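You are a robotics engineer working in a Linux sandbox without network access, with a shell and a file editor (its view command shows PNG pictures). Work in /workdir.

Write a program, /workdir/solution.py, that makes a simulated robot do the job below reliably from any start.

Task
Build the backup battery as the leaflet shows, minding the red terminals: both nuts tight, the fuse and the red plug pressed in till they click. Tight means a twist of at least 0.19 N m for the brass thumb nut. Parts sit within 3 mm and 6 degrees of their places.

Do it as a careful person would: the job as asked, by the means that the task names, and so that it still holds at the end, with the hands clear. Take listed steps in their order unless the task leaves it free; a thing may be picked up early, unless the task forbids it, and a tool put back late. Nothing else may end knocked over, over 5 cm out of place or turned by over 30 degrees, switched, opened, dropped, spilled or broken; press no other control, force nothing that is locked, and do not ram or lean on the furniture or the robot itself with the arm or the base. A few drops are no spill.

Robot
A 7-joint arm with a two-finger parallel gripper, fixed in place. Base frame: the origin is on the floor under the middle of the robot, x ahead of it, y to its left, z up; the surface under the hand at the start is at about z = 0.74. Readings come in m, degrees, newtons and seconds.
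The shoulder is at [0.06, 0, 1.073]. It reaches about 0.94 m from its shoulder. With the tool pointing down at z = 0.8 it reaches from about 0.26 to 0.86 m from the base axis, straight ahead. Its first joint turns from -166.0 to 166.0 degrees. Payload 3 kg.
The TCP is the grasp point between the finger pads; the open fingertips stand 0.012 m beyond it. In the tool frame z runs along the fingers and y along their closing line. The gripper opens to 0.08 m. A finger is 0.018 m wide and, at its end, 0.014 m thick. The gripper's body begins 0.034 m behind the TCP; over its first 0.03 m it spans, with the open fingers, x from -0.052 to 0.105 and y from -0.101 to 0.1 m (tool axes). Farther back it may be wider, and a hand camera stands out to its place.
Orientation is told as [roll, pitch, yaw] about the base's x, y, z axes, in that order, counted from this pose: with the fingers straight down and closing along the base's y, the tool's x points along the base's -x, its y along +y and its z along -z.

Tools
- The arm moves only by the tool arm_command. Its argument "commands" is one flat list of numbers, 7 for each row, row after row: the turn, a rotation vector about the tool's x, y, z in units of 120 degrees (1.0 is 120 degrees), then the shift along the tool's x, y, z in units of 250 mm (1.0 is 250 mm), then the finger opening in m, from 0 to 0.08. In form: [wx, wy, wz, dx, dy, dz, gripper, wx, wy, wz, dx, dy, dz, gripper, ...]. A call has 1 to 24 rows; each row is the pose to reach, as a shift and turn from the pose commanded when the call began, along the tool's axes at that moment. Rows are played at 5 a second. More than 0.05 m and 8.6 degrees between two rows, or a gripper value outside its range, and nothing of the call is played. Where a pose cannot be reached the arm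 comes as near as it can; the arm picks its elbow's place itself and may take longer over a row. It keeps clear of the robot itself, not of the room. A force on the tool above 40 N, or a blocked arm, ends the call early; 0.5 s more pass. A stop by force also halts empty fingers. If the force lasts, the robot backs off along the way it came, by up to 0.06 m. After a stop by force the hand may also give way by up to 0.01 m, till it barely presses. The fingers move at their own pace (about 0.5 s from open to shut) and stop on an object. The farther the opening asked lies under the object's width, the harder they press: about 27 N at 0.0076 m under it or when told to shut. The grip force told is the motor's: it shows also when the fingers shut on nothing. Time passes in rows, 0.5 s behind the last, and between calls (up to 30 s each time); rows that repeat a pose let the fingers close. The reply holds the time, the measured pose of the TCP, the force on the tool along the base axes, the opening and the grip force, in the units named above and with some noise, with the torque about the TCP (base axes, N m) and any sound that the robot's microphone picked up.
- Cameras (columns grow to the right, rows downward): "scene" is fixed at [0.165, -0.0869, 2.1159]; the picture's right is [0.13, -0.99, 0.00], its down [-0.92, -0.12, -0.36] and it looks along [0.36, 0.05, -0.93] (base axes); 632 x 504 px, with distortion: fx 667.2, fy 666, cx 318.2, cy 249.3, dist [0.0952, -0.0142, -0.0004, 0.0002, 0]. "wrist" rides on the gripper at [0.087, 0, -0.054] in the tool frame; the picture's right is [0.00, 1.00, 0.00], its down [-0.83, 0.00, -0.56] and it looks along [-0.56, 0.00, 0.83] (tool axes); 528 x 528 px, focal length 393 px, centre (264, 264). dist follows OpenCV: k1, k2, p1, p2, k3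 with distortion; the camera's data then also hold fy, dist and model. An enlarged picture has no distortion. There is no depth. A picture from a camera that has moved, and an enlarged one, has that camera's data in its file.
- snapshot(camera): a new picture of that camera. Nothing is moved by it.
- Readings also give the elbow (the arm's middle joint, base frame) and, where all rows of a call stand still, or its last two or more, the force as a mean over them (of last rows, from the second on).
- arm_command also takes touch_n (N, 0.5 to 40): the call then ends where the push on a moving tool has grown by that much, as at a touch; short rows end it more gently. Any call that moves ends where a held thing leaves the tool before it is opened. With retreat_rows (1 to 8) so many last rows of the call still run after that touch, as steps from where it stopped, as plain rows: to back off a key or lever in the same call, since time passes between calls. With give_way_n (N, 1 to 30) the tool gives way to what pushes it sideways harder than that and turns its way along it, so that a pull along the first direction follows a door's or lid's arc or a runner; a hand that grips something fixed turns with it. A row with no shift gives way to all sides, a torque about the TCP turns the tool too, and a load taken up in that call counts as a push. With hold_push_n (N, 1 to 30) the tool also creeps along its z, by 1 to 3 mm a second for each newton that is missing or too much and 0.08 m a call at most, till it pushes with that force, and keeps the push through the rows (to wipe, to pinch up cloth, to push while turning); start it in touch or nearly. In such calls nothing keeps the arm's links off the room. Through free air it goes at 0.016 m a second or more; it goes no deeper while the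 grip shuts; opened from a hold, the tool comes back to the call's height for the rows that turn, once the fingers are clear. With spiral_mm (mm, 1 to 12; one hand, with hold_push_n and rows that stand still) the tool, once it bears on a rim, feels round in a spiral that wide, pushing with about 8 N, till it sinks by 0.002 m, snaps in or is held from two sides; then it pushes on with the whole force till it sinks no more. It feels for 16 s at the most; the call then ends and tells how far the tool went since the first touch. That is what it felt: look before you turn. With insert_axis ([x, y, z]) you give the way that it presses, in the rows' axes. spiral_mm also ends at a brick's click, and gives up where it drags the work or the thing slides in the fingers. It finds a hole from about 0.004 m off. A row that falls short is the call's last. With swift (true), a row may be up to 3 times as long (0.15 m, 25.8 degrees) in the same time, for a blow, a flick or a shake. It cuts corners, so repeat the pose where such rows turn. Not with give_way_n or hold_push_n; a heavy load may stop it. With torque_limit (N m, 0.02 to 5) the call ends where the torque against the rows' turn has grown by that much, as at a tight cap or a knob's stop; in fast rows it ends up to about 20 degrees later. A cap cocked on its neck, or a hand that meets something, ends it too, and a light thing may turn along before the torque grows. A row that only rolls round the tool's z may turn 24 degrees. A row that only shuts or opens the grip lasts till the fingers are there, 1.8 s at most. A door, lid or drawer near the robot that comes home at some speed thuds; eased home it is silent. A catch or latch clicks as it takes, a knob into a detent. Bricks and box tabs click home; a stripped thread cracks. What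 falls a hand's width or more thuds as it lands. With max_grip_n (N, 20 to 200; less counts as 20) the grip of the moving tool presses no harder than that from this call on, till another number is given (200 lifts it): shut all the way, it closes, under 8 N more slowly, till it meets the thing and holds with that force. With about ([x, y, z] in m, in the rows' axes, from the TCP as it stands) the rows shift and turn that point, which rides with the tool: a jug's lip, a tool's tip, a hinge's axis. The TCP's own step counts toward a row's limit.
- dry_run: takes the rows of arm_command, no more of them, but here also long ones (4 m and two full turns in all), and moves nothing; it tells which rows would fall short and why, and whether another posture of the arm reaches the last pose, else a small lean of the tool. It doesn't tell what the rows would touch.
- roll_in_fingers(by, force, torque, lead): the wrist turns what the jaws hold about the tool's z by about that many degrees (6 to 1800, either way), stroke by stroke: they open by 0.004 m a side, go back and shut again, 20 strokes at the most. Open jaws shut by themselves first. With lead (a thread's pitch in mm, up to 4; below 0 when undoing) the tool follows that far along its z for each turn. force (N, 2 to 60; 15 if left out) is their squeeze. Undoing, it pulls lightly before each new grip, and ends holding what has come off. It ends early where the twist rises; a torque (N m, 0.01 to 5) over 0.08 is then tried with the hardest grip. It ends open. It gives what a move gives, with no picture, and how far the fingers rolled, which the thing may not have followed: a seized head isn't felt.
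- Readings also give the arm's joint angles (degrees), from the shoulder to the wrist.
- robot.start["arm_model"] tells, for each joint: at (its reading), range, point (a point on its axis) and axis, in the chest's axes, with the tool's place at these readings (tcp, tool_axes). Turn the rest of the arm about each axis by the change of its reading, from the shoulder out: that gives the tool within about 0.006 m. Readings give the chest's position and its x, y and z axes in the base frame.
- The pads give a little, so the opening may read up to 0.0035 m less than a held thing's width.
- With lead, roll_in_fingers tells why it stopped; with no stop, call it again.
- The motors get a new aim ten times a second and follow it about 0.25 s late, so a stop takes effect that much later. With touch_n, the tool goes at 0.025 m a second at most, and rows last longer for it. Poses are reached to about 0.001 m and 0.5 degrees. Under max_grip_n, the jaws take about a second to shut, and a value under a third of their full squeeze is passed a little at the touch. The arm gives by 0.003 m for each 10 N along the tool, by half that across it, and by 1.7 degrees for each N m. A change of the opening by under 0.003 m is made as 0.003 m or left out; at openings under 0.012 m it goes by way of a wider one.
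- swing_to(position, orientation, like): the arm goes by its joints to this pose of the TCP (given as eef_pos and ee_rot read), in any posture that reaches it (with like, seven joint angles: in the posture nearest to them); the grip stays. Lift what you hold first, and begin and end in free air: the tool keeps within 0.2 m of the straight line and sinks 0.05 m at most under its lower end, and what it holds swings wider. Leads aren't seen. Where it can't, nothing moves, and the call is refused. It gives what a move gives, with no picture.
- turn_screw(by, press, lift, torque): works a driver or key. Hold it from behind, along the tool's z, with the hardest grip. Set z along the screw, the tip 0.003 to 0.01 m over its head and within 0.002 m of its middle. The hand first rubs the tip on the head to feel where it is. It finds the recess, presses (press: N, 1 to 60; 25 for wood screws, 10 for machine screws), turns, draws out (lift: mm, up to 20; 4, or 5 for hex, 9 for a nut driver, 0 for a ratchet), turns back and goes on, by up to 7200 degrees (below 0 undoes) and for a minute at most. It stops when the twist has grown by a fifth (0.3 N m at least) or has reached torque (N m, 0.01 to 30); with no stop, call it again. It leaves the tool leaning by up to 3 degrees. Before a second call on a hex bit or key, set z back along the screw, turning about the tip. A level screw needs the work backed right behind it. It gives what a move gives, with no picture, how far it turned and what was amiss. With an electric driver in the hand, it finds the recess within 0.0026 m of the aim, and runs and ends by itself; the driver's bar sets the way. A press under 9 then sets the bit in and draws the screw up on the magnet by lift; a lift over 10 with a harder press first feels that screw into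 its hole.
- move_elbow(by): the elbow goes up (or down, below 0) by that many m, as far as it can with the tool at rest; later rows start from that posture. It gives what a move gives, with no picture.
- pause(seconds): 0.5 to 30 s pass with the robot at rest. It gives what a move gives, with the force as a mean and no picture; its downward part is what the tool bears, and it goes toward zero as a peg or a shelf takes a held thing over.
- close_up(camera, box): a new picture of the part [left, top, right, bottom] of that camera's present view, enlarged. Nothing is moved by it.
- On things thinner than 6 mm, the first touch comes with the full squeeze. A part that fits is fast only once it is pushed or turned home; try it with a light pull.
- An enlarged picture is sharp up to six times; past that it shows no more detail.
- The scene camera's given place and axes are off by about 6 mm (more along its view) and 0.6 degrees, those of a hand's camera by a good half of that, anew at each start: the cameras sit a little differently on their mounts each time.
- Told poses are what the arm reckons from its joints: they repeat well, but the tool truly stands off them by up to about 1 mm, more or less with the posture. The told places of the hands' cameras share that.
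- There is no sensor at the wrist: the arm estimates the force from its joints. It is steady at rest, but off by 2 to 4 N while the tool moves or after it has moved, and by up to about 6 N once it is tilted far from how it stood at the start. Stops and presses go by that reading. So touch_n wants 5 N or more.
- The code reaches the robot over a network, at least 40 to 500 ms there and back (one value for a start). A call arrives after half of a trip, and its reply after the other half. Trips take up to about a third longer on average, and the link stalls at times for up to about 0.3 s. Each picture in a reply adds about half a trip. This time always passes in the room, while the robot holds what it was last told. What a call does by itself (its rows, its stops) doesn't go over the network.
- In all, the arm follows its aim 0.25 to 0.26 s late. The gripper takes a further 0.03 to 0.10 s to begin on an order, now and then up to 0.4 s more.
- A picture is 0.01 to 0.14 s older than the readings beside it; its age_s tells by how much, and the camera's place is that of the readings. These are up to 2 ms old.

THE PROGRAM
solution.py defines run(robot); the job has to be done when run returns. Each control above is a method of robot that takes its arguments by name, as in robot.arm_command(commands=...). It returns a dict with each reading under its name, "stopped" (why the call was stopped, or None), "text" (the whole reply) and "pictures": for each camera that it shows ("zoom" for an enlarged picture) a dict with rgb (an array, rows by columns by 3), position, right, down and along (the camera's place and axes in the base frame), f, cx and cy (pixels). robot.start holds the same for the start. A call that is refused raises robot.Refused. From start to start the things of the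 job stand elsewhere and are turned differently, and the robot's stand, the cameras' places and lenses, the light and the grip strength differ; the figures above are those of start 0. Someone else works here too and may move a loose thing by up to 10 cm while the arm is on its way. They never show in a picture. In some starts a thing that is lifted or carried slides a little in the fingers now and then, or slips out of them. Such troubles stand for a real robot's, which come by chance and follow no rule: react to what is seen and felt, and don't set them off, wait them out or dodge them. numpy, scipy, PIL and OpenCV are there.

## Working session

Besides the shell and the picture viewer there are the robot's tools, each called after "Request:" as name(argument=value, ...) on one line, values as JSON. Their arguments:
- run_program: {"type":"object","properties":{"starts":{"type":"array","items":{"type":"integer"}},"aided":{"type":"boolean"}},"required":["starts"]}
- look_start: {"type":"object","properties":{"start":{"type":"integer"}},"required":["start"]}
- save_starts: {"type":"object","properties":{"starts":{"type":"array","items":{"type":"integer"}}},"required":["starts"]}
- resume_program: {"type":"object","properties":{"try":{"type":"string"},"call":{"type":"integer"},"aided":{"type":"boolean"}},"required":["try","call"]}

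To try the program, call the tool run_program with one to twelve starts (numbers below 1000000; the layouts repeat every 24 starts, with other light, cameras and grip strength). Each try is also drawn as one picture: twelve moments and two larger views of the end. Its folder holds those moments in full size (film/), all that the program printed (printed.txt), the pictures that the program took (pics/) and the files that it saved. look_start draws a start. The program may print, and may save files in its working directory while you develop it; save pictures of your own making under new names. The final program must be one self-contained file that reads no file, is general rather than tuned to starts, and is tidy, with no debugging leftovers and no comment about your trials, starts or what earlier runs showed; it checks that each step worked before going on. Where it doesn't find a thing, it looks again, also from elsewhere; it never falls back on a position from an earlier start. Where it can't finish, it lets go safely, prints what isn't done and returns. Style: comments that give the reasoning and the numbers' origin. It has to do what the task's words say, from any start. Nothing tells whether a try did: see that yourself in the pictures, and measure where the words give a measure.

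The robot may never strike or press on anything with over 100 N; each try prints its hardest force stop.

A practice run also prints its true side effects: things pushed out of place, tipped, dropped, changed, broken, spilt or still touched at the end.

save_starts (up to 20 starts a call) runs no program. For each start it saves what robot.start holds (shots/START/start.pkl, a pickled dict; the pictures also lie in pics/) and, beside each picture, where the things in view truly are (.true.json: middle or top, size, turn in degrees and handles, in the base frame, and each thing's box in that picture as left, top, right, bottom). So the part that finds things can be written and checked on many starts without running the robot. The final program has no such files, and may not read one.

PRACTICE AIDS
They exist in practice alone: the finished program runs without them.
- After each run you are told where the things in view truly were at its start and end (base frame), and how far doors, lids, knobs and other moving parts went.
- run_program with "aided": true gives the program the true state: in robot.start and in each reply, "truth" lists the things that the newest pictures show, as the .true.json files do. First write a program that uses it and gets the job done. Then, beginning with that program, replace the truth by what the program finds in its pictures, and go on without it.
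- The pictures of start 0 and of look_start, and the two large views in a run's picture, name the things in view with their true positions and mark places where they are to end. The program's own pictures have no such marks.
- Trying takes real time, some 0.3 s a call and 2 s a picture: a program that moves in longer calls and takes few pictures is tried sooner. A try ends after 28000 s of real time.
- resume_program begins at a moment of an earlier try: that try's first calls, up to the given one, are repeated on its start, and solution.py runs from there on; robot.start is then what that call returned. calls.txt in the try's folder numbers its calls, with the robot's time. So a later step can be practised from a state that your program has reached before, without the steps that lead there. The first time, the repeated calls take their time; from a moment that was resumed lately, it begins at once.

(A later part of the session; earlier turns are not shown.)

View /workdir/runs/043_start62/film.png

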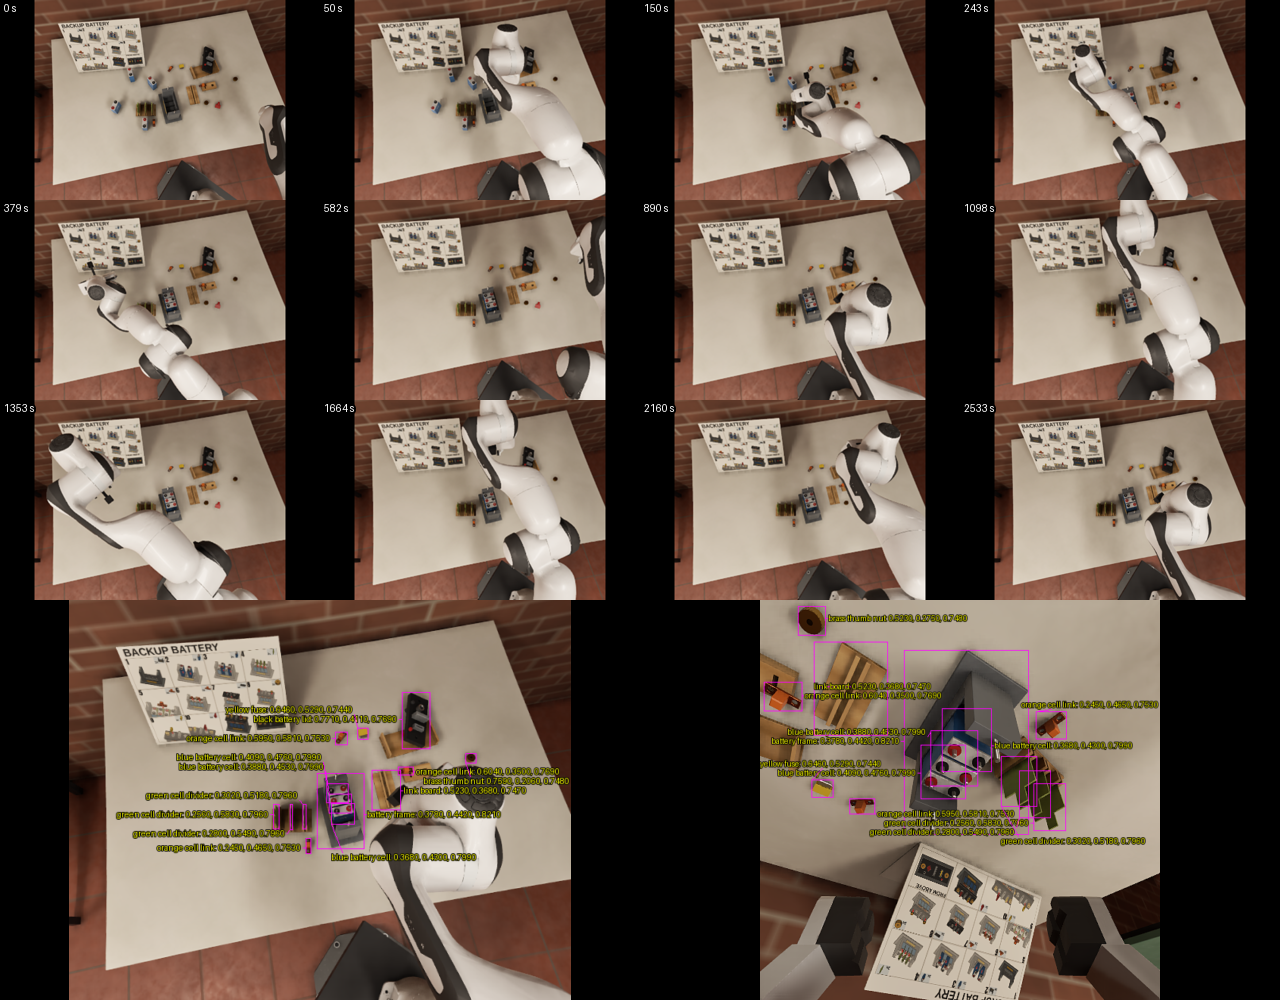

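```bash
cd /workdir && cat src/i_plan.py
```

```text
# ---------------------------------------------------------------- the leaflet's steps

class Seat:
    """Where a part belongs: its pose in the frame's axes (mm), and the earlier parts that it fits to
    (0 is the frame, 1 the first cell put in, and so on). At the height gate over the seat it first meets
    them; at the height stop it comes to rest, if it has to be screwed or pressed from there. aside is
    how far it keeps off a pillar till it is past that pillar's top."""

    def __init__(self, label, name, place, on, gate, stop=0, spin=0, aside=0):
        self.label, self.name, self.on, self.T = label, name, on, pose(rz(spin), np.array(place) * MM)
        self.gate, self.stop, self.aside = gate * MM, stop * MM, aside * MM

    def turned(self, spin):
        seat = copy.copy(self)
        seat.T = self.T @ pose(rz(spin))
        return seat


CELL_GATE, DIVIDER_GATE = 42.5 - FLOOR, FLOOR + 88 - RIB_TOP
LINK_Z, LID_Z, LINK_GATE = FLOOR + DISC_TOP, PILLAR_TOP + LID_TOP, POST_TOP - DISC_TOP
SEATS = [
    Seat("the frame", "frame", (0, 0, 0), (), 0),
    # Cells 1 and 3 have their red terminals at the back, then cells 2 and 4 have them in front.
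    Seat("cell 1", "cell", (-1.5 * PITCH, 0, FLOOR), (0,), CELL_GATE, aside=2.5),
    Seat("cell 3", "cell", (0.5 * PITCH, 0, FLOOR), (0,), CELL_GATE),
    Seat("cell 2", "cell", (-0.5 * PITCH, 0, FLOOR), (0,), CELL_GATE, spin=180),
    Seat("cell 4", "cell", (1.5 * PITCH, 0, FLOOR), (0,), CELL_GATE, spin=180, aside=1.8),
    Seat("the left divider", "divider", (-PITCH, 0, RIB_TOP), (1, 3), DIVIDER_GATE),
    Seat("the middle divider", "divider", (0, 0, RIB_TOP), (3, 2), DIVIDER_GATE),
    Seat("the right divider", "divider", (PITCH, 0, RIB_TOP), (2, 4), DIVIDER_GATE),
    Seat("the rear link", "link", (0, POST_Y, LINK_Z), (3, 2), LINK_GATE),
    Seat("the left front link", "link", (-PITCH, -POST_Y, LINK_Z), (1, 3), LINK_GATE),
    Seat("the right front link", "link", (PITCH, -POST_Y, LINK_Z), (2, 4), LINK_GATE),
    Seat("the lid", "lid", (0, 0, PILLAR_TOP), (0,), STUD_TOP - PILLAR_TOP),
    Seat("the left nut", "nut", (-STUD_X, 0, LID_Z), (0,), STUD_TOP - LID_Z, stop=6),
    Seat("the right nut", "nut", (STUD_X, 0, LID_Z), (0,), STUD_TOP - LID_Z, stop=6),
    Seat("the fuse", "fuse", (-SOCKET_X, 0, PILLAR_TOP + FUSE_SEAT - BLADE), (11,), BLADE, stop=6.5),
    Seat("the plug", "plug", (SOCKET_X, 0, PILLAR_TOP + PLUG_SEAT - PIN), (11,), PIN, stop=1.5),
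]


def seat_pose(seat, built):
    """The seat as the parts that it fits to now stand."""
    poses = [built[k].T @ inv(SEATS[k].T) @ seat.T for k in seat.on]
    T = between(poses[0], poses[-1], 0.5)
    return pose(tipping(T[:3, 2], UP) @ T[:3, :3], T[:3, 3])


# ---------------------------------------------------------------- choosing grips

HOVER = 0.09  # from this far over a grip the hand camera has the part in the middle of its picture
PUT_DOWN = {  # the ways that a part stays put on the bare table
    "cell": [np.eye(3), ry(90), ry(-90), rx(90), rx(-90)], "link": [np.eye(3), rx(90), rx(-90), rx(180)],
    "nut": [np.eye(3), rx(90), rx(-90), rx(180)], "lid": [rx(28), rx(90), rx(-90), rx(115), rx(-115)],
    "divider": [ry(90), ry(-90)], "fuse": [ry(90), ry(-90), rx(90), rx(-90)],
    "plug": [ry(108), ry(-108), rx(90), rx(-90)]}

ROOM_ON_HOLDER = Shape([block("table", 0, 0, 70, 44, 0, 20)])
SLOTS = {"fuse": (-SLOT_X, BLADE, 180), "plug": (SLOT_X, PIN, 30)}  # in the holder: place, depth, steps of turn


def ajar(width):
    """The least opening that frees a part; under 12 mm the jaws would go by way of a wider one.
    With no width, they stay shut to push."""
    return max(width + 5 * MM, 13 * MM) if width else 0.0


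def way_up(tools):
    """The way out of a grip: as near to straight up as the pads' faces allow."""
    return unit(UP - tools[..., 2:3, 1] * tools[..., :3, 1])


class Station:
    """A pose of a part, what each grip costs there (inf where it won't do), and the arm's postures.
    If it is in a seat, stop is how far over its final place."""

    def __init__(self, bench, part, T, grips, seat=None, stop=0.0, room=1 * MM):
        self.T, self.seat, self.stop = T, seat, stop
        self.rest, self.in_holder = self, False  # rest is the station that the part drops into when it is let go
        self.rise = HOVER
        if seat:  # so far over all that is built that a part which has slid in the fingers still clears it
            top = max(thing.corners[:, 2].max() for thing in bench.built)
            self.rise = top + 28 * MM - part.at(T).corners[:, 2].min()
        tools, kin = T @ grips.poses, bench.arm.kin
        self.costs, self.postures = np.full(len(tools), np.inf), np.zeros((len(tools), 7))
        gaps, ways = np.zeros(len(tools)), way_up(tools) * self.rise
        usable = (tools[:, 2, 2] < -0.15) & (np.abs(tools[:, 2, 1]) < 0.65)
        if seat:
            usable &= grips.costs < Grips.MAKESHIFT
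        for width in np.unique(grips.widths):
            k = np.nonzero(usable & (grips.widths == width))[0]
            k = k[clearance(tools[k], hand(ajar(width)), [TABLE_TOP, part.at(T)], ways[k], 2 * MM) > room - 1 * MM]
            gaps[k] = clearance(tools[k], hand(ajar(width)), bench.obstacles(part), ways[k], 7 * MM)
        k = np.nonzero(gaps > room)[0]
        if len(k):
            low, reached = kin.postures(tools[k])
            high, lifted = kin.solve(pose(p=ways[k]) @ tools[k], low, steps=20)
            # The robot picks its elbow's place itself, so the links are given 8 mm more room than the hand.
            gaps[k] = np.minimum(gaps[k], np.minimum(bench.arm_room(low), bench.arm_room(high)) - 8 * MM)
            lean = np.degrees(np.arccos(-tools[k, 2, 2].clip(-1)))
            cramped = (20 - np.minimum(kin.room(low), kin.room(high))).clip(0) / 14
            cost = (lean / 45) ** 2 + 2 * (1 - gaps[k] / (7 * MM)) ** 2 + 2 * cramped ** 2
            # One mishap may be chance; after more of them at much the same tool pose, others are preferred.
            cost += 2.5 * np.maximum(0, sum(alike(tools[k], mishap) for mishap in bench.mishaps) - 1)
            if seat:  # the camera has to see the battery past the load, and sees little if it is level with it
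                over = shift(z=seat.gate - stop + 0.01)
                share = bench.in_sight([bench.built[n] for n in seat.on], over @ tools[k], part.at(over @ T))
                cost += np.where(share > 0.04, 12 * (1 - share / 0.2).clip(0), np.inf)
                eyes = (tools[k] @ bench.camera)[:, 2, 3]
                cost += 2 * (eyes < tools[k, 2, 3] + 20 * MM) + 14 * (eyes < T[2, 3] + 5 * MM)
                cost += stop * {"divider": 100, "fuse": 800}.get(part.name, 0)
            self.costs[k], self.postures[k] = np.where(reached & lifted & (gaps[k] > room), cost, np.inf), high


class Planner:
    REGRIP, DEAD_END = 4, 100  # the costs of putting a part down: to take it anew, or with no way on

    def __init__(self, bench):
        self.bench, self.grips = bench, {name: grips_on(name) for name in FACES}

    def goals(self, part, seat, grips):
        """The stations where the part may be let go. A divider that is a third in its gap or more slides down
        the rest by itself. The fuse stands shakily till it is home, so the grip had better take it all the way."""
        T = seat_pose(seat, self.bench.built)
        stops = {"divider": (0, 0.025, 0.048), "fuse": (0, seat.stop)}.get(part.name, (seat.stop,))
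        return [Station(self.bench, part, T @ shift(z=stop) @ twin, grips, seat, stop)
                for twin in TWINS[part.name] for stop in stops]

    def handiness(self, part):
        """How good each of the bench's places is for the part: bare, at an easy reach, near the battery."""
        bench = self.bench
        places, radius = bench.places, np.linalg.norm(bench.places[..., :2], axis=2)
        distances = [bench.distance_to(thing) for thing in bench.things if thing is not part]
        free = np.min([bench.margin.clip(None, 0.15)] + distances, 0)
        reach = 0.3 * np.abs(radius - 0.52) + 2 * (radius - 0.8).clip(0)
        return free - reach - 0.06 * np.linalg.norm(places - bench.built[0].middle, axis=2)

    def bare_spots(self, part):
        """The two best spots of the table."""
        places, merit, spots = self.bench.places, self.handiness(part), []
        for _ in range(2):
            spots.append(shift(*places.reshape(-1, 3)[merit.argmax()]))
            merit[np.linalg.norm(places - spots[-1][:3, 3], axis=2) < 0.15] = -1
        return spots

    def layovers(self, part, seat, grips, thorough=False):
        """Stations on bare spots, and on the way to a seat also where the hand can lean farther: on top of
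        the wooden holder, in its slots, and for the round-pinned plug in its socket, turned any way."""
        bench, spots, stations, slots = self.bench, self.bare_spots(part), [], []
        for holder in bench.named("holder") * bool(seat and part.name in ("fuse", "plug", "divider")):
            top = upright(holder.T) @ shift(z=holder.shape.size[2])
            if clearance(top @ shift(z=0.003), [Thing("air", ROOM_ON_HOLDER, np.eye(4))], bench.obstacles(part))[0] > 0:
                spots += [top] * (part.name != "plug")
                slots = self.in_holder(part, holder, grips) if part.name in SLOTS else []
        for spot, (k, rest) in itertools.product(spots, enumerate(PUT_DOWN[part.name])):
            if thorough and spot is spots[0]:
                stations += self.on_spot(part, spot, rest, grips, [(1, 0, 0), (-1, 0, 0), (0, 1, 0), (0, -1, 0)])
            elif k == 0 or angle_between(rest[2], part.T[2, :3]) < 60:
                stations += self.on_spot(part, spot, rest, grips)
        for other in [seat.turned(spin) for spin in range(30, 360, 30) if spin != 180 and seat is SEATS[-1]]:
            stations.append(Station(bench, part, seat_pose(other, bench.built) @ shift(z=4 * MM), grips, other, 4 * MM))
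        return stations + slots

    def on_spot(self, part, spot, rest, grips, axes=()):
        """The part on its rest, turned every way, and tipped about the axes by less than would topple it."""
        tips = [np.radians(0.7 * part.shape.toppling(rest, axis)) * np.array(axis) for axis in axes]
        stations = []
        for yaw in range(0, 360, 45):
            R = spot[:3, :3] @ rz(yaw) @ turn([(0, 0, 0)] + [tip for tip in tips if np.linalg.norm(tip) > 0.15]) @ rest
            poses = laid(part.shape, R, np.tile(spot[:2, 3], (len(R), 1)), spot[2, 3] - TABLE)
            stations += self.settling(part, poses, grips)
        return stations

    def in_holder(self, part, holder, grips):
        """The slots have 2 mm of play or more: a part that is in by 6 mm may lean by 16 degrees, and rights itself."""
        (x, depth, step), stations = SLOTS[part.name], []
        for yaw in range(0, 360, step):
            mouth = holder.T @ pose(rz(yaw), (x * MM, 0, holder.shape.size[2]))
            poses = [mouth @ shift(z=-3 * MM) @ pose(ry(tilt)) @ shift(z=-3 * MM) for tilt in (0, 8, -8, 16, -16)]
            stations += self.settling(part, [mouth @ shift(z=-depth * MM)] + poses, grips)[1:]
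        for station in stations:
            station.in_holder = True
        return stations

    def settling(self, part, poses, grips):
        """Stations from all of which the part settles into the first."""
        stations = [Station(self.bench, part, T, grips) for T in poses]
        for station in stations:
            station.rest = stations[0]
            station.costs += min(gap(station.T, poses[0])[1] / 8, 3)
        return stations

    def onward(self, stations, grips):
        """For each station and grip, the cost of the cheapest chain of grips from there to the seat."""
        left = np.array([0 if station.seat in SEATS else self.DEAD_END for station in stations])
        costs = np.array([station.costs for station in stations])
        leaving = np.array([station.rest.costs for station in stations])
        for _ in range(4):
            arriving = (costs + left[:, None]).min(0) + np.where(grips.costs < Grips.MAKESHIFT, grips.costs, np.inf)
            left = np.minimum(left, (leaving + arriving).min(1) + self.REGRIP)
        return costs + left[:, None]

    def plan(self, parts, seat):
        """Which of the parts to take, with which grip, and the station to take it to. Plain ways are
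        tried first, then ways by the table, then all means on one part after the other. Empty if there is no way."""
        usual, best = self.grips[seat.name], (self.DEAD_END,)
        for effort, part in itertools.product(range(3), parts):
            if best[0] < (0, 2 * self.REGRIP, self.DEAD_END)[effort]:
                break
            grips = usual + makeshift_grips(part) if effort == 2 else usual
            start = Station(self.bench, part, part.T, grips).costs + grips.costs
            if np.isinf(start.min()):
                continue
            needed = np.isfinite(start) | (grips.costs < Grips.MAKESHIFT) & (effort > 0)
            grips, start = grips.only(needed), start[needed]
            stations = self.goals(part, seat, grips) + (self.layovers(part, seat, grips, effort == 2) if effort else [])
            totals = start + self.onward(stations, grips)
            s, g = np.unravel_index(totals.argmin(), totals.shape)
            if totals[s, g] < best[0]:
                best = totals[s, g], part, grips.only([g]), stations[s]
        return best[1:]

    def within_grasp(self, part):
        return np.isfinite(Station(self.bench, part, part.T, self.grips[part.name] + makeshift_grips(part)).costs.min())

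    def barred(self, parts):
        """Those of the parts that the hand couldn't get at past the finished battery, with 4 mm to spare."""
        bench, known, T = self.bench, self.bench.things, shift(z=4 * MM) @ self.bench.built[0].T
        coming = [Thing(seat.name, SHAPES[seat.name], T @ seat.T) for seat in SEATS[len(bench.built):-1]]
        bench.things = [thing for thing in known if thing.name != "lid"] + coming
        parts, bench.things = [part for part in parts if not self.within_grasp(part)], known
        return parts

    def seat_open(self, part, seat):
        return any(np.isfinite(goal.costs.min()) for goal in self.goals(part, seat, self.grips[seat.name]))

    def workable(self, parts, seat):
        """Whether the hand has room both at one of the parts and at the seat."""
        return any(map(self.within_grasp, parts)) and self.seat_open(parts[0], seat)

    def clearing(self, parts, seat):
        """Where there is no plan: one for taking a part, or else a neighbour that is in the way, to a bare spot."""
        bench, movers = self.bench, parts
        if not self.workable(parts, seat):
            movers = []
            for thing in [thing for thing in bench.things if thing.name in FACES and thing not in bench.built + parts]:
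                if min(np.linalg.norm(thing.middle - other.middle) for other in parts + bench.built) < 0.17:
                    bench.things.remove(thing)
                    movers += [thing] * self.workable(parts, seat)
                    bench.things.append(thing)
        return self.removal(movers)

    def removal(self, parts):
        """A plan for taking one of the parts to a bare spot; empty if there is none."""
        for part in parts:
            if all(np.linalg.norm((part.middle - spot[:3, 3])[:2]) > 0.03 for spot in self.bare_spots(part)):
                grips = self.grips[part.name] + makeshift_grips(part)
                stations = self.layovers(part, None, grips)
                ends = [station.costs for station in stations] + [np.full(len(grips.costs), self.DEAD_END)]
                totals = Station(self.bench, part, part.T, grips).costs + grips.costs + ends
                s, g = np.unravel_index(totals.argmin(), totals.shape)
                if np.isfinite(totals[s, g]):
                    return part, grips.only([g]), (stations + [None])[s]
        return ()

    def shoves(self, part):
        """The pushes that there is room for, best first: each as the pose to push from, and the way.
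        A short one may nudge other loose things along, for they may end up to 5 cm out of place."""
        bench, merit, options = self.bench, self.handiness(part), []
        others, fixed = bench.obstacles(part)[1:], bench.built + bench.named("leaflet")
        for angle in range(0, 360, 20):
            grips = shoving_grips(part, rz(angle)[:, 0], bench.rng)
            start = Station(bench, part, part.T, grips).costs + grips.costs
            grips, start = grips.only(np.isfinite(start)), start[np.isfinite(start)]
            for length in (0.025, 0.04, 0.08) * bool(len(start)):
                way = length * rz(angle)[:, 0]
                nudging, blocked = (clearance(shift(*0.4 * way), [part], things, 0.6 * way)[0] < -2 * MM
                                    for things in (others, fixed))
                if blocked or nudging and length > 0.04 or bench.margin[bench.place_of(part.middle + way)] < 0.05:
                    break
                costs = start + Station(bench, part, shift(*way) @ part.T, grips).costs
                costs[clearance(part.T @ grips.poses, hand(0), others, way) < 1 * MM] = np.inf
                if np.isfinite(costs.min()):
                    cost = costs.min() + 3 * nudging - merit[bench.place_of(part.middle + way)] / 0.005
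                    options.append((cost, grips.only([costs.argmin()]), way))
        return [option[1:] for option in sorted(options, key=lambda option: option[0])]

    def shoving(self, parts):
        """Where none of the parts can be gripped: a part, and a push after which it can, if there is one.
        With no such push, any that brings it to a better place."""
        fallback = ()
        for part in parts:
            T, merit = part.T, self.handiness(part)
            for grip, way in self.shoves(part)[:12]:
                part.T = shift(*way) @ T
                freed, part.T = self.within_grasp(part), T
                if freed:
                    return part, grip, way
                gain = merit[self.bench.place_of(part.middle + way)] - merit[self.bench.place_of(part.middle)]
                fallback = fallback or (part, grip, way) * bool(gain > 0.01)
        return fallback

    def stance(self, seat):
        """How the upright tool can work on the seat's part: on a nut it has to roll by 35 degrees either way.
        Returns its axes at no roll, and the pose and the posture to begin from, 4 cm up; empty if it can't."""
        bench, kin, choices = self.bench, self.bench.arm.kin, [(-np.inf,)]
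        turns, height = ((35, -35), 8 * MM) if seat.name == "nut" else ((0,), SHAPES[seat.name].corners[:, 2].max())
        place = (bench.built[0].T @ seat.T)[:3, 3] + (height + TIP * MM) * UP
        for half in (0, 180):
            R = rz(heading(bench.built[0].T[:3, 0]) + half) @ DOWN
            tools = np.array([pose(rz(a) @ R, place + up * UP) for up in (seat.stop + 0.04, 0) for a in turns])
            q = kin.postures(tools[0])[0][0]
            postures, reached = kin.solve(tools, q)
            room = np.min([clearance(tools, hand(0.03), bench.obstacles(*bench.built)), bench.arm_room(postures)])
            if reached.all() and room > 2 * MM:
                merit = min(kin.room(postures).min(), 30) + room / MM - np.abs(q - bench.arm.q).max() / 30
                choices.append((merit, R, tools[0], q))
        return max(choices, key=lambda choice: choice[0])[1:]

    def slide_grip(self, way):
        """The grip by which the battery can be slid along the way, if there is one and the way is free."""
        bench, grips = self.bench, sliding_grips()
        frame, others = bench.built[0], bench.obstacles(*bench.built)[1:]
        on_table = bench.margin[bench.place_of(frame.middle + way)] > 0.12
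        others = [thing for thing in others if thing.lift < 4 * MM or thing.name not in FACES]  # not what rides on it
        if not on_table or clearance(shift(*unit(way) * 0.004), bench.built, others, way)[0] < 3 * MM:
            return None
        costs = grips.costs + Station(bench, frame, frame.T, grips).costs
        costs[clearance(frame.T @ grips.poses, hand(0.08), others, way) < 5 * MM] = np.inf
        costs[clearance(frame.T @ grips.poses, hand(0.065), bench.built[1:]) < 1 * MM] = np.inf
        with bench.supposing(way):
            costs += Station(bench, frame, frame.T, grips).costs
        return grips.only([costs.argmin()]) if np.isfinite(costs.min()) else None

    def make_room(self, enough, distances=(0.035, 0.07, 0.11)):
        """The shortest slide of the battery after which enough() holds: its grip and its way, if there is one."""
        toward_robot = -unit(self.bench.built[0].middle * (1, 1, 0))
        for distance, angle in itertools.product(distances, sorted(range(-150, 181, 30), key=abs)):
            way = distance * rz(angle) @ toward_robot
            grip = self.slide_grip(way)
            with self.bench.supposing(way):
                if grip and enough():
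                    return grip, way
        return ()

    def recheck(self, station):
        """The station as it is for the grip that the hand now has on its load; None if that won't do there."""
        bench = self.bench
        grip = Grips(inv(bench.in_hand), [bench.width], [0])
        fresh = Station(bench, bench.held, station.T, grip, station.seat, station.stop, room=0)
        fresh.rest, fresh.in_holder = station.rest, station.in_holder
        return fresh if np.isfinite(fresh.costs[0]) else None

    def replan(self, seat, regrip):
        """The best station for the load as it is now held, or None; with regrip, one on the table if there is any."""
        bench, load = self.bench, self.bench.load()
        grips = Grips(inv(bench.in_hand), [bench.width], [self.REGRIP]) + self.grips[load.name]
        seat = seat if seat.name == load.name else None
        for thorough in (False, True):
            stations = (self.goals(load, seat, grips) if seat else []) + self.layovers(load, seat, grips, thorough)
            shunned = np.array([bool(regrip and station.seat) for station in stations])
            totals = self.onward(stations, grips)[:, 0] + 2 * self.DEAD_END * shunned
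            station = np.isfinite(totals.min()) and self.recheck(stations[totals.argmin()])
            if station:
                return station
        return None
```

```bash
cd /workdir && cat src/f_hand.py
```

```text
# ---------------------------------------------------------------- the hand and its clearance
# In mm and in the tool's axes, from the robot's description and from pictures of the hand.

PAD_MIDDLE, PAD_HALF, TIP = 2.8, 9, 12
FINGER = Shape([block("black", 0, 7.25, 18, 14.5, -6.5, TIP), block("white", 0, 18.5, 21, 16, -34.5, -23.5),
                block("white", 0, -4.5, 21, 9, -20, 0).moved(pose(rx(32), (0, 15.5 * MM, -6.5 * MM)))])
PALM = Shape([block("white", 0, 0, 41, 202, -52, -34.5), block("white", 0, 0, 50, 204, -80, -52),
              block("white", 0, 0, 64, 204, -127, -80), block("black", -36, 0, 32, 36, -85, -46),
              block("black", 0, 0, 26, 26, -13, 13).moved(pose(ry(-34), (0.093, 0, -0.067))),  # the camera
              block("black", 0, 0, 64, 22, -7, 7).moved(pose(ry(-21), (0.054, 0, -0.085))),  # its strut
              block("white", 0, -45, 64, 92, -158, -112), peg("white", 0, 0, 98, -292, -112)])  # the last joint
# The wrist and the forearm, from the middle of the sixth joint: y is its axis, z the next or the last one's.
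WRIST = Shape([block("white", -44, -5, 88, 100, -70, 50), peg("white", 0, 0, 96, -128, 55).moved(pose(rx(90)))])
FOREARM = Shape([block("white", 0, 82, 72, 56, -200, 0), peg("white", 0, 0, 112, -400, -160)])
TABLE_TOP = Thing("table", Shape([block("table", 0, 0, 3000, 3000, -100, 0)]), shift(z=TABLE))
FAR = 30 * MM  # clearances are told up to this


def fingers(T, opening):
    return [Thing("finger", FINGER, T @ pose(rz(a)) @ shift(y=opening / 2)) for a in (0, 180)]


def hand(opening):
    return fingers(np.eye(4), opening) + [Thing("palm", PALM, np.eye(4))]


def placed_boxes(boxes, T):
    boxes = boxes @ np.swapaxes(T[..., None, :3, :3], -1, -2)
    boxes[..., 0, :] += T[..., None, :3, 3]
    return boxes


def boxes_of(things):
    return np.concatenate([placed_boxes(thing.shape.boxes, thing.T) for thing in things])


def clearance(poses, moving, fixed, sweep=(0, 0, 0), far=FAR):
    """For each pose, the least gap between the moving things (given in its axes), swept along a
    line, and the fixed ones. Two boxes and a sweep are apart along a normal of two of their edges."""
    poses = np.reshape(poses, (-1, 4, 4))
    sweep = np.broadcast_to(sweep, (len(poses), 3)) / 2
    moving, fixed = boxes_of(moving), boxes_of(fixed)
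    first, second = np.triu_indices(7, 1)
    result = np.full(len(poses), far)
    for start in range(0, len(poses), 200):
        a, s = placed_boxes(moving, poses[start:start + 200]), sweep[start:start + 200]
        a[:, :, 0] += s[:, None]
        reach_a, reach_b = np.abs(a[:, :, 1:]).sum(2) + np.abs(s)[:, None] + far, np.abs(fixed[:, 1:]).sum(1)
        around = ((fixed[:, 0] - reach_b < (a[:, :, 0] + reach_a).max((0, 1)))
                  & (fixed[:, 0] + reach_b > (a[:, :, 0] - reach_a).min((0, 1)))).all(1)
        b, reach_b = fixed[around], reach_b[around]
        i, j, k = np.nonzero((np.abs(a[:, :, None, 0] - b[:, 0]) < reach_a[:, :, None] + reach_b).all(-1))
        edges = np.concatenate([a[i, j, 1:], b[k, 1:], s[i, None]], 1)
        normals = np.cross(edges[:, first], edges[:, second])
        length = np.linalg.norm(normals, axis=2)
        gaps = np.abs(normals @ (a[i, j, 0] - b[k, 0])[..., None])[..., 0]
        gaps -= np.abs(normals @ edges.transpose(0, 2, 1)).sum(2)
        np.minimum.at(result, start + i, np.where(length > 1e-10, gaps / (length + 1e-20), -1).max(1))
    return result


# ---------------------------------------------------------------- grips
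# For each part, the pairs of faces that the pads can take: the turn about the part's z from its y
# to the closing line, the width, the faces' breadth, their lower and upper ends, the heights to
# aim at (all mm), and a cost for the less handy pairs.

FACES = {
    "cell": [(0, 56, 27, 0, 87, (76, 55), 0), (90, 27, 56, 0, 87, (76, 50), 1)],
    "divider": [(0, 16, 2.6, 77, 100, (90,), 0), (90, 2.6, 16, 60, 100, (90,), 1), (0, 55, 2.6, 0, 75, (62,), 2)],
    "link": [(90, 14, 14, 5, 25, (16, 18), 0), (0, 14, 14, 5, 25, (16,), 0), (90, 44.6, 14, 0, 3.9, (4,), 4)],
    "lid": [(90, 12, 46, 17, 40, (31,), 0), (0, 48, 12, 17, 40, (31,), 0.3), (0, 70, 40, 0, 16, (8,), 3)],
    "nut": [(a, 25, 12, 4, 17, (10,), 0) for a in (0, 45, 90, 135)],
    "fuse": [(0, 29, 9, 11, 31, (22,), 0), (90, 9, 27, 11, 31, (23,), 0.3)],
    "plug": [(0, 30, 7, 17, 36.5, (27,), 0), (90, 7, 28, 17, 36.5, (28,), 0.3)],
}


class Grips:
    """Tool poses in a part's axes, with the width between the pads and a cost."""

    MAKESHIFT = 8  # from this cost on a grip may turn the part, and only serves to move it about the table

    def __init__(self, poses, widths, costs):
        self.poses, self.widths, self.costs = np.reshape(poses, (-1, 4, 4)), np.array(widths), np.array(costs, float)

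    def only(self, which):
        return Grips(self.poses[which], self.widths[which], self.costs[which])

    def __add__(self, other):
        return Grips(*(np.concatenate([a, b]) for a, b in zip(vars(self).values(), vars(other).values())))


def grips_on(name):
    """All round each pair of faces in steps of 6 degrees, with the pads on the middle or off it."""
    pad = np.array([(x, 0, z + PAD_MIDDLE) for x in np.linspace(-8.5, 8.5, 18) for z in np.linspace(-8.5, 8.5, 18)])
    part, grips = [Thing(name, SHAPES[name], np.eye(4))], Grips([], [], [])
    for spin, width, breadth, low, high, heights, extra in FACES[name]:
        full = min(breadth, 2 * PAD_HALF) * min(high - low, 2 * PAD_HALF)
        poses, costs = [], []
        for flip, lean, height in itertools.product((0, 180), range(-180, 180, 6), heights):
            R, side = ry(lean) @ rz(flip) @ DOWN, np.sign(lean)
            offsets = [(back, 0) for back in (0, 3, 6)]
            if name == "link" and abs(lean) < 20:  # their seats are close to the studs
                offsets += itertools.product((0, 3, 6), (-4, 4))
            if breadth < 3:  # for a plate that lies flat the fingers go right down to the table
                offsets += [(0, side * (PAD_HALF * np.abs(R[0]).sum() - breadth / 2 + 0.6))] * (36 < abs(lean) < 100)
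            elif breadth < 15 and 20 < abs(lean) < 160:  # the part lies low, and the tool leans over it
                offsets += [(0, side * aside) for aside in (4, 7, 9.5)]
            for back, aside in offsets:
                p = np.array([aside, 0, height]) - R[:, 2] * (PAD_MIDDLE + back)
                x, _, z = (pad @ R.T + p).T
                share = min(1, ((np.abs(x) < breadth / 2) & (z > low) & (z < high)).sum() / full)
                if share > (0.02 if breadth < 3 and aside else 0.22):
                    poses.append(pose(rz(spin)) @ pose(R, p * MM))
                    costs.append(1.5 * (1 - share) + 0.05 * (back + abs(aside)) + 0.02 * abs(heights[0] - height))
        free = clearance(poses, hand((width + 4) * MM), part, far=2 * MM) > 1 * MM
        grips += Grips(np.array(poses)[free], [width * MM] * free.sum(), np.array(costs)[free] + extra)
    return grips


def sliding_grips():
    """Grips to slide the battery by, in the frame's axes: on a pillar from its outer side, the lower the better."""
    poses, costs = [], []
    for height, end, flip, lean in itertools.product((60, 85, 105, 115), (0, 180), (0, 180), range(0, 81, 5)):
        R = ry(lean) @ rz(flip) @ DOWN
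        poses.append(pose(rz(end)) @ pose(R, (np.array([STUD_X + 1, 0, height]) - R[:, 2] * PAD_MIDDLE) * MM))
        costs.append(height / 60)
    return Grips(poses, [74 * MM] * len(poses), costs)  # wider than the pillar, so that the open jaws pass the lid


def makeshift_grips(part):
    """Level grips from all sides and all along the part as it lies, wherever two spots of it face each other."""
    points, centre, poses, widths, costs = part.surface, apply(part.T, part.shape.mass_centre), [], [], []
    square = heading(part.T[:3, np.abs(part.T[2, :3]).argmin()])
    for yaw in square + np.arange(0, 180, 15):
        along, across, height = ((points - centre) @ rz(yaw)).T
        for place in np.arange(-0.084, 0.09, 0.012):
            window = np.abs(along - place) < (PAD_HALF + 1) * MM
            if not along.min() + 4 * MM < place < along.max() - 4 * MM or not window.any():
                continue
            top = height[window].max()
            level = height > top - 20 * MM
            window &= level
            low, high = across[window].min(), across[window].max()
            near, far = (np.c_[along, height][window & (np.abs(across - side) < 1 * MM)] for side in (low, high))
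            askew = KDTree(near).query(far)[0].min() / (high - low + 2 * MM)
            # A part that goes on widening past the pads' rims is a wedge, and would squirt out.
            flare = np.ptp(across[level & (np.abs(along - place) < (PAD_HALF + 6) * MM)]) - (high - low)
            if high - low > 0.072 or askew > 0.35 or flare > 3 * MM:  # about what the pads' friction holds
                continue
            # Pinched between two level edges, a part that isn't flat tends to roll out.
            rolling = max(np.ptp(near[:, 1]), np.ptp(far[:, 1])) < 3 * MM < 0.5 * np.ptp(height[window])
            for flip, lean in itertools.product((0, 180), range(-45, 61, 15)):
                R = rz(yaw + flip) @ ry(lean) @ DOWN
                pad = centre + rz(yaw) @ (place, (low + high) / 2, top - 10 * MM)
                pad[2] = max(pad[2], TABLE + part.lift + (PAD_HALF * np.abs(R[2]).sum() + 1.2) * MM)
                poses.append(inv(part.T) @ pose(R, pad - R[:, 2] * PAD_MIDDLE * MM))
                widths.append(np.ceil((high - low) / (2 * MM)) * 2 * MM)
                costs.append(Grips.MAKESHIFT + 10 * askew + 4 * rolling + abs(place) / 0.015)
    grips = Grips(poses, widths, costs)
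    grips.costs += 3 * sum(alike(grips.poses, tried) for tried in part.tried)
    return grips


def shoving_grips(part, way, rng, count=600):
    """Poses drawn by chance from which the shut fingertips come down 3 mm to move the part along the way:
    onto the table just behind it, or onto the part itself, which clings to them better than to the table."""
    spots = apply(part.T, rng.choice(part.shape.patches[0], count)) - way * rng.uniform(0, 8 * MM, (count, 1))
    spots[:, 2] = TABLE + 0.3
    rims = [part.shape.cast(apply(inv(part.T), spots + 3 * MM * rz(angle)[:, 0]), np.tile(-part.T[2, :3], (count, 1)))
            for angle in (0, 120, 240)]
    drops, faces = np.minimum([rim[0] for rim in rims], 0.3), rims[0][2]
    spots[:, 2] += 3 * MM - drops.min(0)
    # On the part they have to stay 3 mm off its edges, and to push within the pads' friction angle.
    slant = np.degrees(np.arccos((part.shape.normals[faces] @ part.T[:3, :3].T @ unit(UP - 0.5 * way)).clip(-1, 1)))
    usable = (drops.min(0) == 0.3) | (np.ptp(drops, axis=0) < 4 * MM) & (drops.max(0) < 0.3) & (slant < 40)
    leans = np.radians(rng.uniform((-30, -45, 0), (30, 65, 0), (count, 3)))
    R = turn(rng.uniform(-np.pi, np.pi, (count, 1)) * UP) @ turn(leans) @ DOWN
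    corners = R @ np.array(list(itertools.product((-PAD_HALF, PAD_HALF), (-14.5, 14.5), [TIP]))).T * MM
    lowest = corners[np.arange(count), :, corners[:, 2].argmin(1)]
    off_middle = np.abs((spots - apply(part.T, part.shape.mass_centre)) @ np.cross(UP, way)) / part.shape.radius
    costs = 6 * off_middle + (spots[:, 2] - TABLE) / 0.03  # high up, a push may topple it
    return Grips(inv(part.T) @ pose(R, spots - lowest), np.zeros(count), costs).only(usable)
```

```bash
cd /workdir && cat exp/plansim_main.py; cat exp/plansim.py 2>/dev/null; cat build.py; cat src/b_kin.py; grep -n "def table_margin" -A28 src/e_search.py
```

```text
exec(open('/workdir/exp/plansim.py').read())
for S in sys.argv[1:]:
    job=sim_job(S);t=time.time()
    print(S,' |'.join(seat.name[0]+sim_place(job,seat) for seat in SEATS[1:]),'%.0fs'%(time.time()-t),flush=True)
exec(open('/workdir/exp/load.py').read());exec(open('/workdir/exp/runpics.py').read());exec(open('/workdir/exp/dev.py').read())
def sim_job(S):
    c=pickle.load(open(f'/workdir/tmp/cp_{S}.pkl' if S!='0' else '/workdir/runs/026_start0/cp_0.pkl','rb'));job=Job(FakeRobot(c['start']));b=job.bench;b.margin=c['margin']
    b.things=[Thing(n,SHAPES.get(n) or Shape([block("table",0,29,s[0]/MM,60,0,305)]),T) for n,T,s,v in c['things']];b.built=b.named('frame')
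    b.travel=lambda T,q:None
    for n in b.named('nut'): n.T=n.T@pose(rz(heading((UP if abs(n.T[2,2])<.9 else n.middle*(1,1,0))@n.T[:3,:3])-90))
    return job
def sim_place(job,seat):
    b=job.bench;out=''
    if seat.name=='lid':
        P=job.planner
        def slide(g,way):
            nonlocal out
            way=way*.93;b.shift_battery(shift(*way)@b.built[0].T);job.slid+=way;out+=f' AHEAD {(way*1e3).round()}'
        job.slide=slide;b.recover=lambda p:None
        for _ in range(5):
            r=job.look_ahead()
            if r: out+=f' FETCH {r[0].name} {r[0].middle.round(2)}';r[0].T=r[2].rest.T
        left=P.barred(b.loose('nut','fuse','plug'))
        if left: out+=' barred '+str([p.name for p in left])
    for k in range(8):
        parts=[p for p in b.named(seat.name) if p not in b.built]
        try:
            r=job.planner.plan(parts,seat)
            if not r:
                r=job.planner.clearing(parts,seat)
                if r: out+=' CLEAR '+r[0].name
            if not r and job.planner.seat_open(parts[0],seat):
                t=time.time();push=job.planner.shoving(parts)
                if push:
                    p,g,way=push;out+=f' SHOVE {(way*1e3).round()} lean{angle_between((p.T@g.poses[0])[:3,2],-UP):.0f} {time.time()-t:.0f}s';p.T=shift(*way)@p.T;continue
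            if not r:
                t=time.time();g,way=need(job.planner.make_room(lambda:job.planner.workable(parts,seat) and job.planner.plan(parts,seat)));b.shift_battery(shift(*way)@b.built[0].T);job.slid+=way
                out+=f' SLIDE {(way*1e3).round()} z{g.poses[0][2,3]*1e3:.0f} lean{angle_between(g.poses[0][:3,2],-UP):.0f} {time.time()-t:.0f}s';continue
            part,g,st=r
        except Setback as e: out+=f' !!{e} {[p.middle.round(2) for p in parts]}';break
        A=part.T@g.poses[0];B=st.T@g.poses[0]
        out+=' %.0f>%.0f'%(angle_between(A[:3,2],-UP),angle_between(B[:3,2],-UP))
        part.T=st.T
        if st.rest is not st: out+=('slot' if st.in_holder else 'tip')+'%.0f'%gap(st.T,st.rest.T)[1];part.T=st.rest.T
        if g.costs[0]>=8: out+='M'
        if not st.seat: out+='[%.0f]'%angle_between(part.T[:3,2],UP)
        out+='S' if st.seat and st.seat is not seat else 'H' if not st.seat and part.lift>.01 else ''
        if st.seat and seat.name=='fuse' and st.stop: out+='(loose)'
        if st.stop>seat.stop: out+='(drop %.0f)'%(st.stop*1e3)
        if st.seat is seat: break
    else: out+=' !!loop'
    part=part if not '!!' in out else parts[0]
    part.T=nearest_twin(seat.name,seat_pose(seat,b.built),part.T);b.built.append(part)
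    try:
        if seat.stop and not job.planner.stance(seat):
            g,way=need(job.planner.make_room(lambda:job.planner.stance(seat)));b.shift_battery(shift(*way)@b.built[0].T);job.slid+=way;out+=f' STANCESLIDE {(way*1e3).round()}'
    except Setback as e: out+=f' !!{e}'
    if np.linalg.norm(job.slid)>.04:
        if job.planner.slide_grip(-job.slid): b.shift_battery(shift(*-job.slid)@b.built[0].T);job.slid*=0;out+=' BACK'
        else: out+=' !!noback'
    return out
def need(r):
    if not r: raise Setback('no room')
    return r
"""build.py            -> solution.py from src/
   build.py a.py b.py  -> the same, with development files appended"""
import glob,sys
s=''.join(open(f).read() for f in sorted(glob.glob('/workdir/src/*.py')))
for f in sys.argv[1:]: s+='\n\n'+open(f).read()
compile(s,'solution.py','exec');open('/workdir/solution.py','w').write(s);print(s.count('\n'),'lines')

# ---------------------------------------------------------------- arm kinematics

class Kinematics:
    """The arm as robot.start["arm_model"] gives it; works on batches of postures (degrees)."""

    def __init__(self, start):
        model = start["arm_model"]
        chest = pose(np.array(start["chest axes"], float).T, start["chest position"])
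        self.at = np.array(model["at"], float)
        self.lo, self.hi = np.array(model["range"], float).T
        self.points = apply(chest, model["point"])
        self.axes = unit(np.array(model["axis"], float) @ chest[:3, :3].T)
        axes = Rotation.from_matrix(np.array(model["tool_axes"], float).T).as_matrix()
        self.tool = chest @ pose(axes, model["tcp"])
        self.cross = np.array([np.cross(np.eye(3), a) for a in self.axes])

    def forward(self, q):
        """Tool poses, and each joint's point and axis."""
        q = np.radians(np.atleast_2d(q) - self.at)
        n = len(q)
        R, t = np.tile(np.eye(3), (n, 1, 1)), np.zeros((n, 3))
        points, axes = np.empty((n, 7, 3)), np.empty((n, 7, 3))
        for j in range(7):
            points[:, j] = R @ self.points[j] + t
            axes[:, j] = R @ self.axes[j]
            K, a = self.cross[j], q[:, j, None, None]
            R = R @ (np.eye(3) + np.sin(a) * K + (1 - np.cos(a)) * (K @ K))
            t = points[:, j] - R @ self.points[j]
        T = np.tile(np.eye(4), (n, 1, 1))
        T[:, :3, :3] = R @ self.tool[:3, :3]
        T[:, :3, 3] = R @ self.tool[:3, 3] + t
        return T, points, axes

    def solve(self, goals, seeds, steps=40, margin=6.0, relax=0.0):
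        """Damped least squares from the seeds. relax draws the spare freedom to an upright elbow
        and away from the joints' ends. Returns the postures and which of them reach."""
        goals = np.asarray(goals).reshape(-1, 4, 4)
        q = np.array(np.broadcast_to(seeds, (len(goals), 7)), float)
        lo, hi = self.lo + margin, self.hi - margin
        for k in range(steps + 1):
            T, points, axes = self.forward(q)
            dp = goals[:, :3, 3] - T[:, :3, 3]
            dw = Rotation.from_matrix(goals[:, :3, :3] @ T[:, :3, :3].transpose(0, 2, 1)).as_rotvec()
            if k == steps:
                break
            error = np.concatenate([dp, 0.3 * dw], 1)
            error *= np.minimum(1, 0.15 / (np.linalg.norm(error, axis=1, keepdims=True) + 1e-9))
            J = np.concatenate([np.cross(axes, T[:, None, :3, 3] - points), 0.3 * axes], 2).transpose(0, 2, 1)
            wish = np.zeros_like(q)
            if relax and k < steps - 6:
                wish = np.clip(lo + 25 - q, 0, None) - np.clip(q - hi + 25, 0, None)
                wish[:, 2] -= 0.3 * q[:, 2]
                wish = np.radians(wish) * relax
            rest = error - (J @ wish[..., None])[..., 0]
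            Jt = J.transpose(0, 2, 1)
            step = wish + (Jt @ np.linalg.solve(J @ Jt + 2e-4 * np.eye(6), rest[..., None]))[..., 0]
            q = np.clip(q + np.degrees(step), lo, hi)
        return q, (np.linalg.norm(dp, axis=1) < 0.001) & (np.linalg.norm(dw, axis=1) < 0.006)

    def postures(self, goals):
        """An elbow-up posture for each goal, tried from both ends of the last joint's range."""
        goals = np.asarray(goals).reshape(-1, 4, 4)
        wrists = goals[:, :3, 3] - 0.2 * goals[:, :3, 2]
        seeds = np.tile([0.0, 15, 0, 110, 0, 60, 0], (len(goals), 1))
        seeds[:, 0] = np.degrees(np.arctan2(wrists[:, 1], wrists[:, 0] - self.points[0, 0]))
        seeds[:, 6] = -45
        T = self.forward(seeds)[0]
        local = T[:, :3, :3].transpose(0, 2, 1) @ goals[:, :3, :3]
        roll = np.degrees(np.arctan2(local[:, 1, 0] - local[:, 0, 1], local[:, 0, 0] + local[:, 1, 1]))
        seeds[:, 6] = np.clip(-45 + roll, self.lo[6] + 10, self.hi[6] - 10)
        return self.solve(goals, seeds, relax=0.3)

    def room(self, q):
        """Degrees left to the nearest joint end, or to 26 degrees at the elbow, where the arm is stretched."""
        return np.minimum(np.minimum(q - self.lo, self.hi - q).min(-1), 1.5 * (q[..., 3] - 26).clip(0))

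145:def table_margin(views, places):
146-    """How far inside the table's outline each of a grid of places lies."""
147-    votes = np.zeros(places.shape[:2])
148-    for view in views:
149-        square, seen = view.lookup(apply(inv(view.camera), places))
150-        bare = view.likeness[[SURFACE_NUMBER["table"], SURFACE_NUMBER["shadow"]]].max(0).ravel()[square] > -0.1
151-        votes += seen * np.where(bare, 1, -1)
152-    regions = ndimage.label(ndimage.binary_opening(votes > 0, iterations=2))[0]
153-    top = regions == np.bincount(regions[regions > 0]).argmax()
154-    sides = ConvexHull(places[top][:, :2]).equations
155-    return -(places[..., :2] @ sides[:, :2].T + sides[:, 2]).max(-1)
156-
157-
158-def landmarks(views):
159-    """Points in space that two of the views both show."""
160-    sift, features, points = cv2.SIFT_create(1500), [], [np.zeros((0, 3))]
161-    for view in views:
162-        keys, looks = sift.detectAndCompute(cv2.cvtColor(view.rgb, cv2.COLOR_RGB2GRAY), None)
163-        if len(keys) > 2:
164-            features.append((view.eye, unit(view.rays([np.add(k.pt, 0.5) for k in keys])), looks))
165-    for (a, rays_a, looks_a), (b, rays_b, looks_b) in itertools.combinations(features, 2):
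166-        pairs = [(m.queryIdx, m.trainIdx) for m, second in cv2.BFMatcher().knnMatch(looks_a, looks_b, k=2)
167-                 if m.distance < 0.8 * second.distance]
168-        i, j = np.array(pairs, int).reshape(-1, 2).T
169-        u, v = rays_a[i], rays_b[j]
170-        n = np.cross(u, v)
171-        s, t = ((np.cross(b - a, w) * n).sum(1, keepdims=True) / ((n * n).sum(1, keepdims=True) + 1e-12)
172-                for w in (v, u))
173-        meet = (np.linalg.norm(a + s * u - b - t * v, axis=1) < 6 * MM) & (np.linalg.norm(n, axis=1) > 0.14)
```

```bash
cd /workdir && cat exp/devrun.py exp/full.py exp/spike.py exp/ed.py; head -30 exp/resurvey.py
```

```text
import os,pickle,time,sys,traceback,copy
exec(open('/workdir/exp/dev.py').read())
np.set_printoptions(precision=2,suppress=True,linewidth=170)
START=os.getcwd().split('start')[-1]
LOG=open('log.txt','w');T0=time.time();J=[None];NV=[0]
def log(*a): print(f'[{J[0].arm.robot.n if J[0] else 0:4d} {J[0].arm.state["t"] if J[0] else 0:6.1f}]',*a,file=LOG,flush=True)
_print=print
def print(*a,**k):
    if not k: log('PRINT',*a)
    _print(*a,**k)
class Counting:
    def __init__(s,r,start=None,n=0): s.r=r;s.start=start or r.start;s.n=n;s.Refused=r.Refused;s.truth=s.start.get('truth')
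    def __getattr__(s,k):
        def f(**a):
            try: r=getattr(s.r,k)(**a)
            except s.Refused as e: log('   REFUSED',k,str(e)[:200],a if k=='swing_to' else '',J[0].arm.q,J[0].arm.T[:3,3]);raise
            s.n+=1
            if r.get('truth'): s.truth=r['truth']
            extra=[l for l in r['text'].split('\n') if l.split(':')[0] not in KNOWN] if k not in('snapshot','close_up') else []
            if r.get('stopped') or extra: log('   !',k,str(r.get('stopped'))[:110],'F',r.get('wrist_force'),'g',r.get('opening'),r.get('heard'),[e for e in extra if not e.startswith('stopped')])
            return r
        return f
KNOWN={'t','eef_pos','ee_rot','wrist_force','mean force','torque','opening','grip_force','joint angles','elbow','chest position','chest axes',"joints allow a turn about the tool's z of",'truth','stops so far'}
def six(D): return f'{D[:3,3]*1e3}mm {np.degrees(rotvec_of(D[:3,:3]))}deg'
def after(cls,name):
    def deco(f):
        old=getattr(cls,name)
        def new(self,*a,**k):
            pre=f(self,*a,**k)
            if pre is not None: next(pre)
            r=old(self,*a,**k)
            if pre is not None:
                try: pre.send(r)
                except StopIteration: pass
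            return r
        setattr(cls,name,new)
    return deco
def save(views,things,others,tag):
    NV[0]+=1;n=f'v{J[0].arm.robot.n:04d}_{tag}'
    cv2.imwrite(n+'.jpg',np.hstack([draw(v,things,others) for v in views[:2]])[...,::-1])
def pic(v): return dict(rgb=v.rgb,position=v.told[:3,3],right=v.told[:3,0],down=v.told[:3,1],along=v.told[:3,2],f=v.f,cx=v.middle[0],cy=v.middle[1])
def checkpoint(job,tag):
    b=job.bench
    pickle.dump(dict(n=job.arm.robot.n,start=job.arm.robot.start,mount=b.optics.mount,white=b.optics.white,margin=b.margin,
      things=[(t.name,t.T,t.shape.size,[(pic(v),[c.T for c in v.cover[:2]]) for v in t.views[:3]] if t not in b.built else []) for t in b.things],built=[b.things.index(t) for t in b.built if t in b.things],asked=job.arm.asked,aim=job.arm.aim),open(f'cp_{tag}.pkl','wb'))
    log('checkpoint',tag,'real',round(time.time()-T0))
def restore(robot,path):
    c=pickle.load(open(path,'rb'));job=Job(Counting(robot,c['start'],c['n']));b=job.bench;J[0]=job
    b.optics.mount,b.optics.white,b.margin=c['mount'],c['white'],c['margin']
    for name,T,size,views in c['things']:
        b.things.append(Thing(name,SHAPES.get(name) or Shape([block("table",0,29,size[0]/MM,60,0,305)]),T))
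        b.things[-1].views=[View(p,b.optics,[Thing('finger',FINGER,T) for T in cov]) for p,cov in views]
    b.built=[b.things[k] for k in c['built']];job.arm.asked=c['asked']
    if robot.start is not c['start']: job.arm.call('pause',c['aim'],seconds=.5)
    return job
_run=run
_Job=Job
def Job(robot):
    J[0]=_Job(robot if isinstance(robot,Counting) else Counting(robot));return J[0]
def run(robot):
    try: _run(robot)
    except Exception: log(traceback.format_exc());_print('CRASH',traceback.format_exc()[-300:])
    log('END real',round(time.time()-T0),'cpu',round(time.process_time()),'rss',__import__('resource').getrusage(0).ru_maxrss//1024)
import numpy as np,re
from scipy.spatial.transform import Rotation as Ro
def run(robot):
    L=open('log.txt','w');rng=np.random.default_rng(1)
    def cmd(w,d,g,n=3,**o):
        r=robot.arm_command(commands=(list(np.array(w)/120)+list(np.array(d)/250)+[g])*n,**o);return r
    print('start',robot.start['opening'],robot.start['eef_pos'],robot.start['ee_rot'])
    r=cmd([0]*3,[0]*3,0);print('first',r['stopped'],r['opening'],r['wrist_force'])
    cmd([0]*3,[0]*3,.064)
    hits=0
    for k in range(400):
        w=rng.normal(size=3)*(.3,3,.5);d=rng.normal(size=3)*(.7,.4,0)+(0,0,rng.uniform(-3,3))
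        a=cmd(w,d,.064,1);b=cmd([0]*3,[0]*3,.059,2)
        r=cmd([0]*3,[0]*3,0)
        print(k,np.round(w,2).tolist(),np.round(d,2).tolist(),b['opening'],r['opening'],r['wrist_force'],[x['stopped'] for x in (a,b,r) if x['stopped']],file=L,flush=True)
        hits+=bool(r['stopped'])
        o=cmd([0]*3,[0]*3,.064,2)
        if o['stopped']: print(k,'OPEN',o['stopped'],file=L,flush=True)
        R=Ro.from_rotvec(w,degrees=True)
        cmd(-w,-R.inv().apply(d),.064,1)
    print('hits',hits)
def sub(f,a,b,n=1):
    f=f if '/' in f else [g for g in __import__('glob').glob('/workdir/src/'+f+'_*.py')][0]
    s=open(f).read();assert s.count(a)>=1,(f,a);assert n==0 or s.count(a)==1,('many',f,a);open(f,'w').write(s.replace(a,b))
exec(open('/workdir/exp/load.py').read());exec(open('/workdir/exp/runpics.py').read());exec(open('/workdir/exp/dev.py').read())
def survey_views(run,b):
    c=pickle.load(open(f'/workdir/runs/{run}/cp_0.pkl','rb'));cp=callpics(run)
    names=[cp[k] for k in sorted(cp) if k<=c['n']]
    return [runview(run,n,b.optics,b.camera,.08)[0] for n in names]
def resurvey(run,verbose=True):
    c=pickle.load(open(f'/workdir/runs/{run}/cp_0.pkl','rb'))
    job=Job(FakeRobot(c['start']));b=job.bench;V=survey_views(run,b)
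    b.sweep=lambda aside=0:V[:-5]
    b.circle=lambda *a,**k:V[-5:]
    old=b.seek;b.scores={}
    def seek(th,views,rests):
        ol=b.locate;L=[]
        def loc(t,vs,lead,*a,**k):
            r=ol(t,vs,lead,*a,**k);L.append((lead.round(3).tolist(),round(float(r[0]),2),round(float(r[1]),2)));return r
        b.locate=loc;r=old(th,views,rests);b.locate=ol;b.scores[id(th)]=L
        if verbose and (not r or len(L)>1): print('  ',run,th.name,r,L)
        b.keep=getattr(b,'keep',[])+[th];return r
    b.seek=seek;b.survey();return job,V
```

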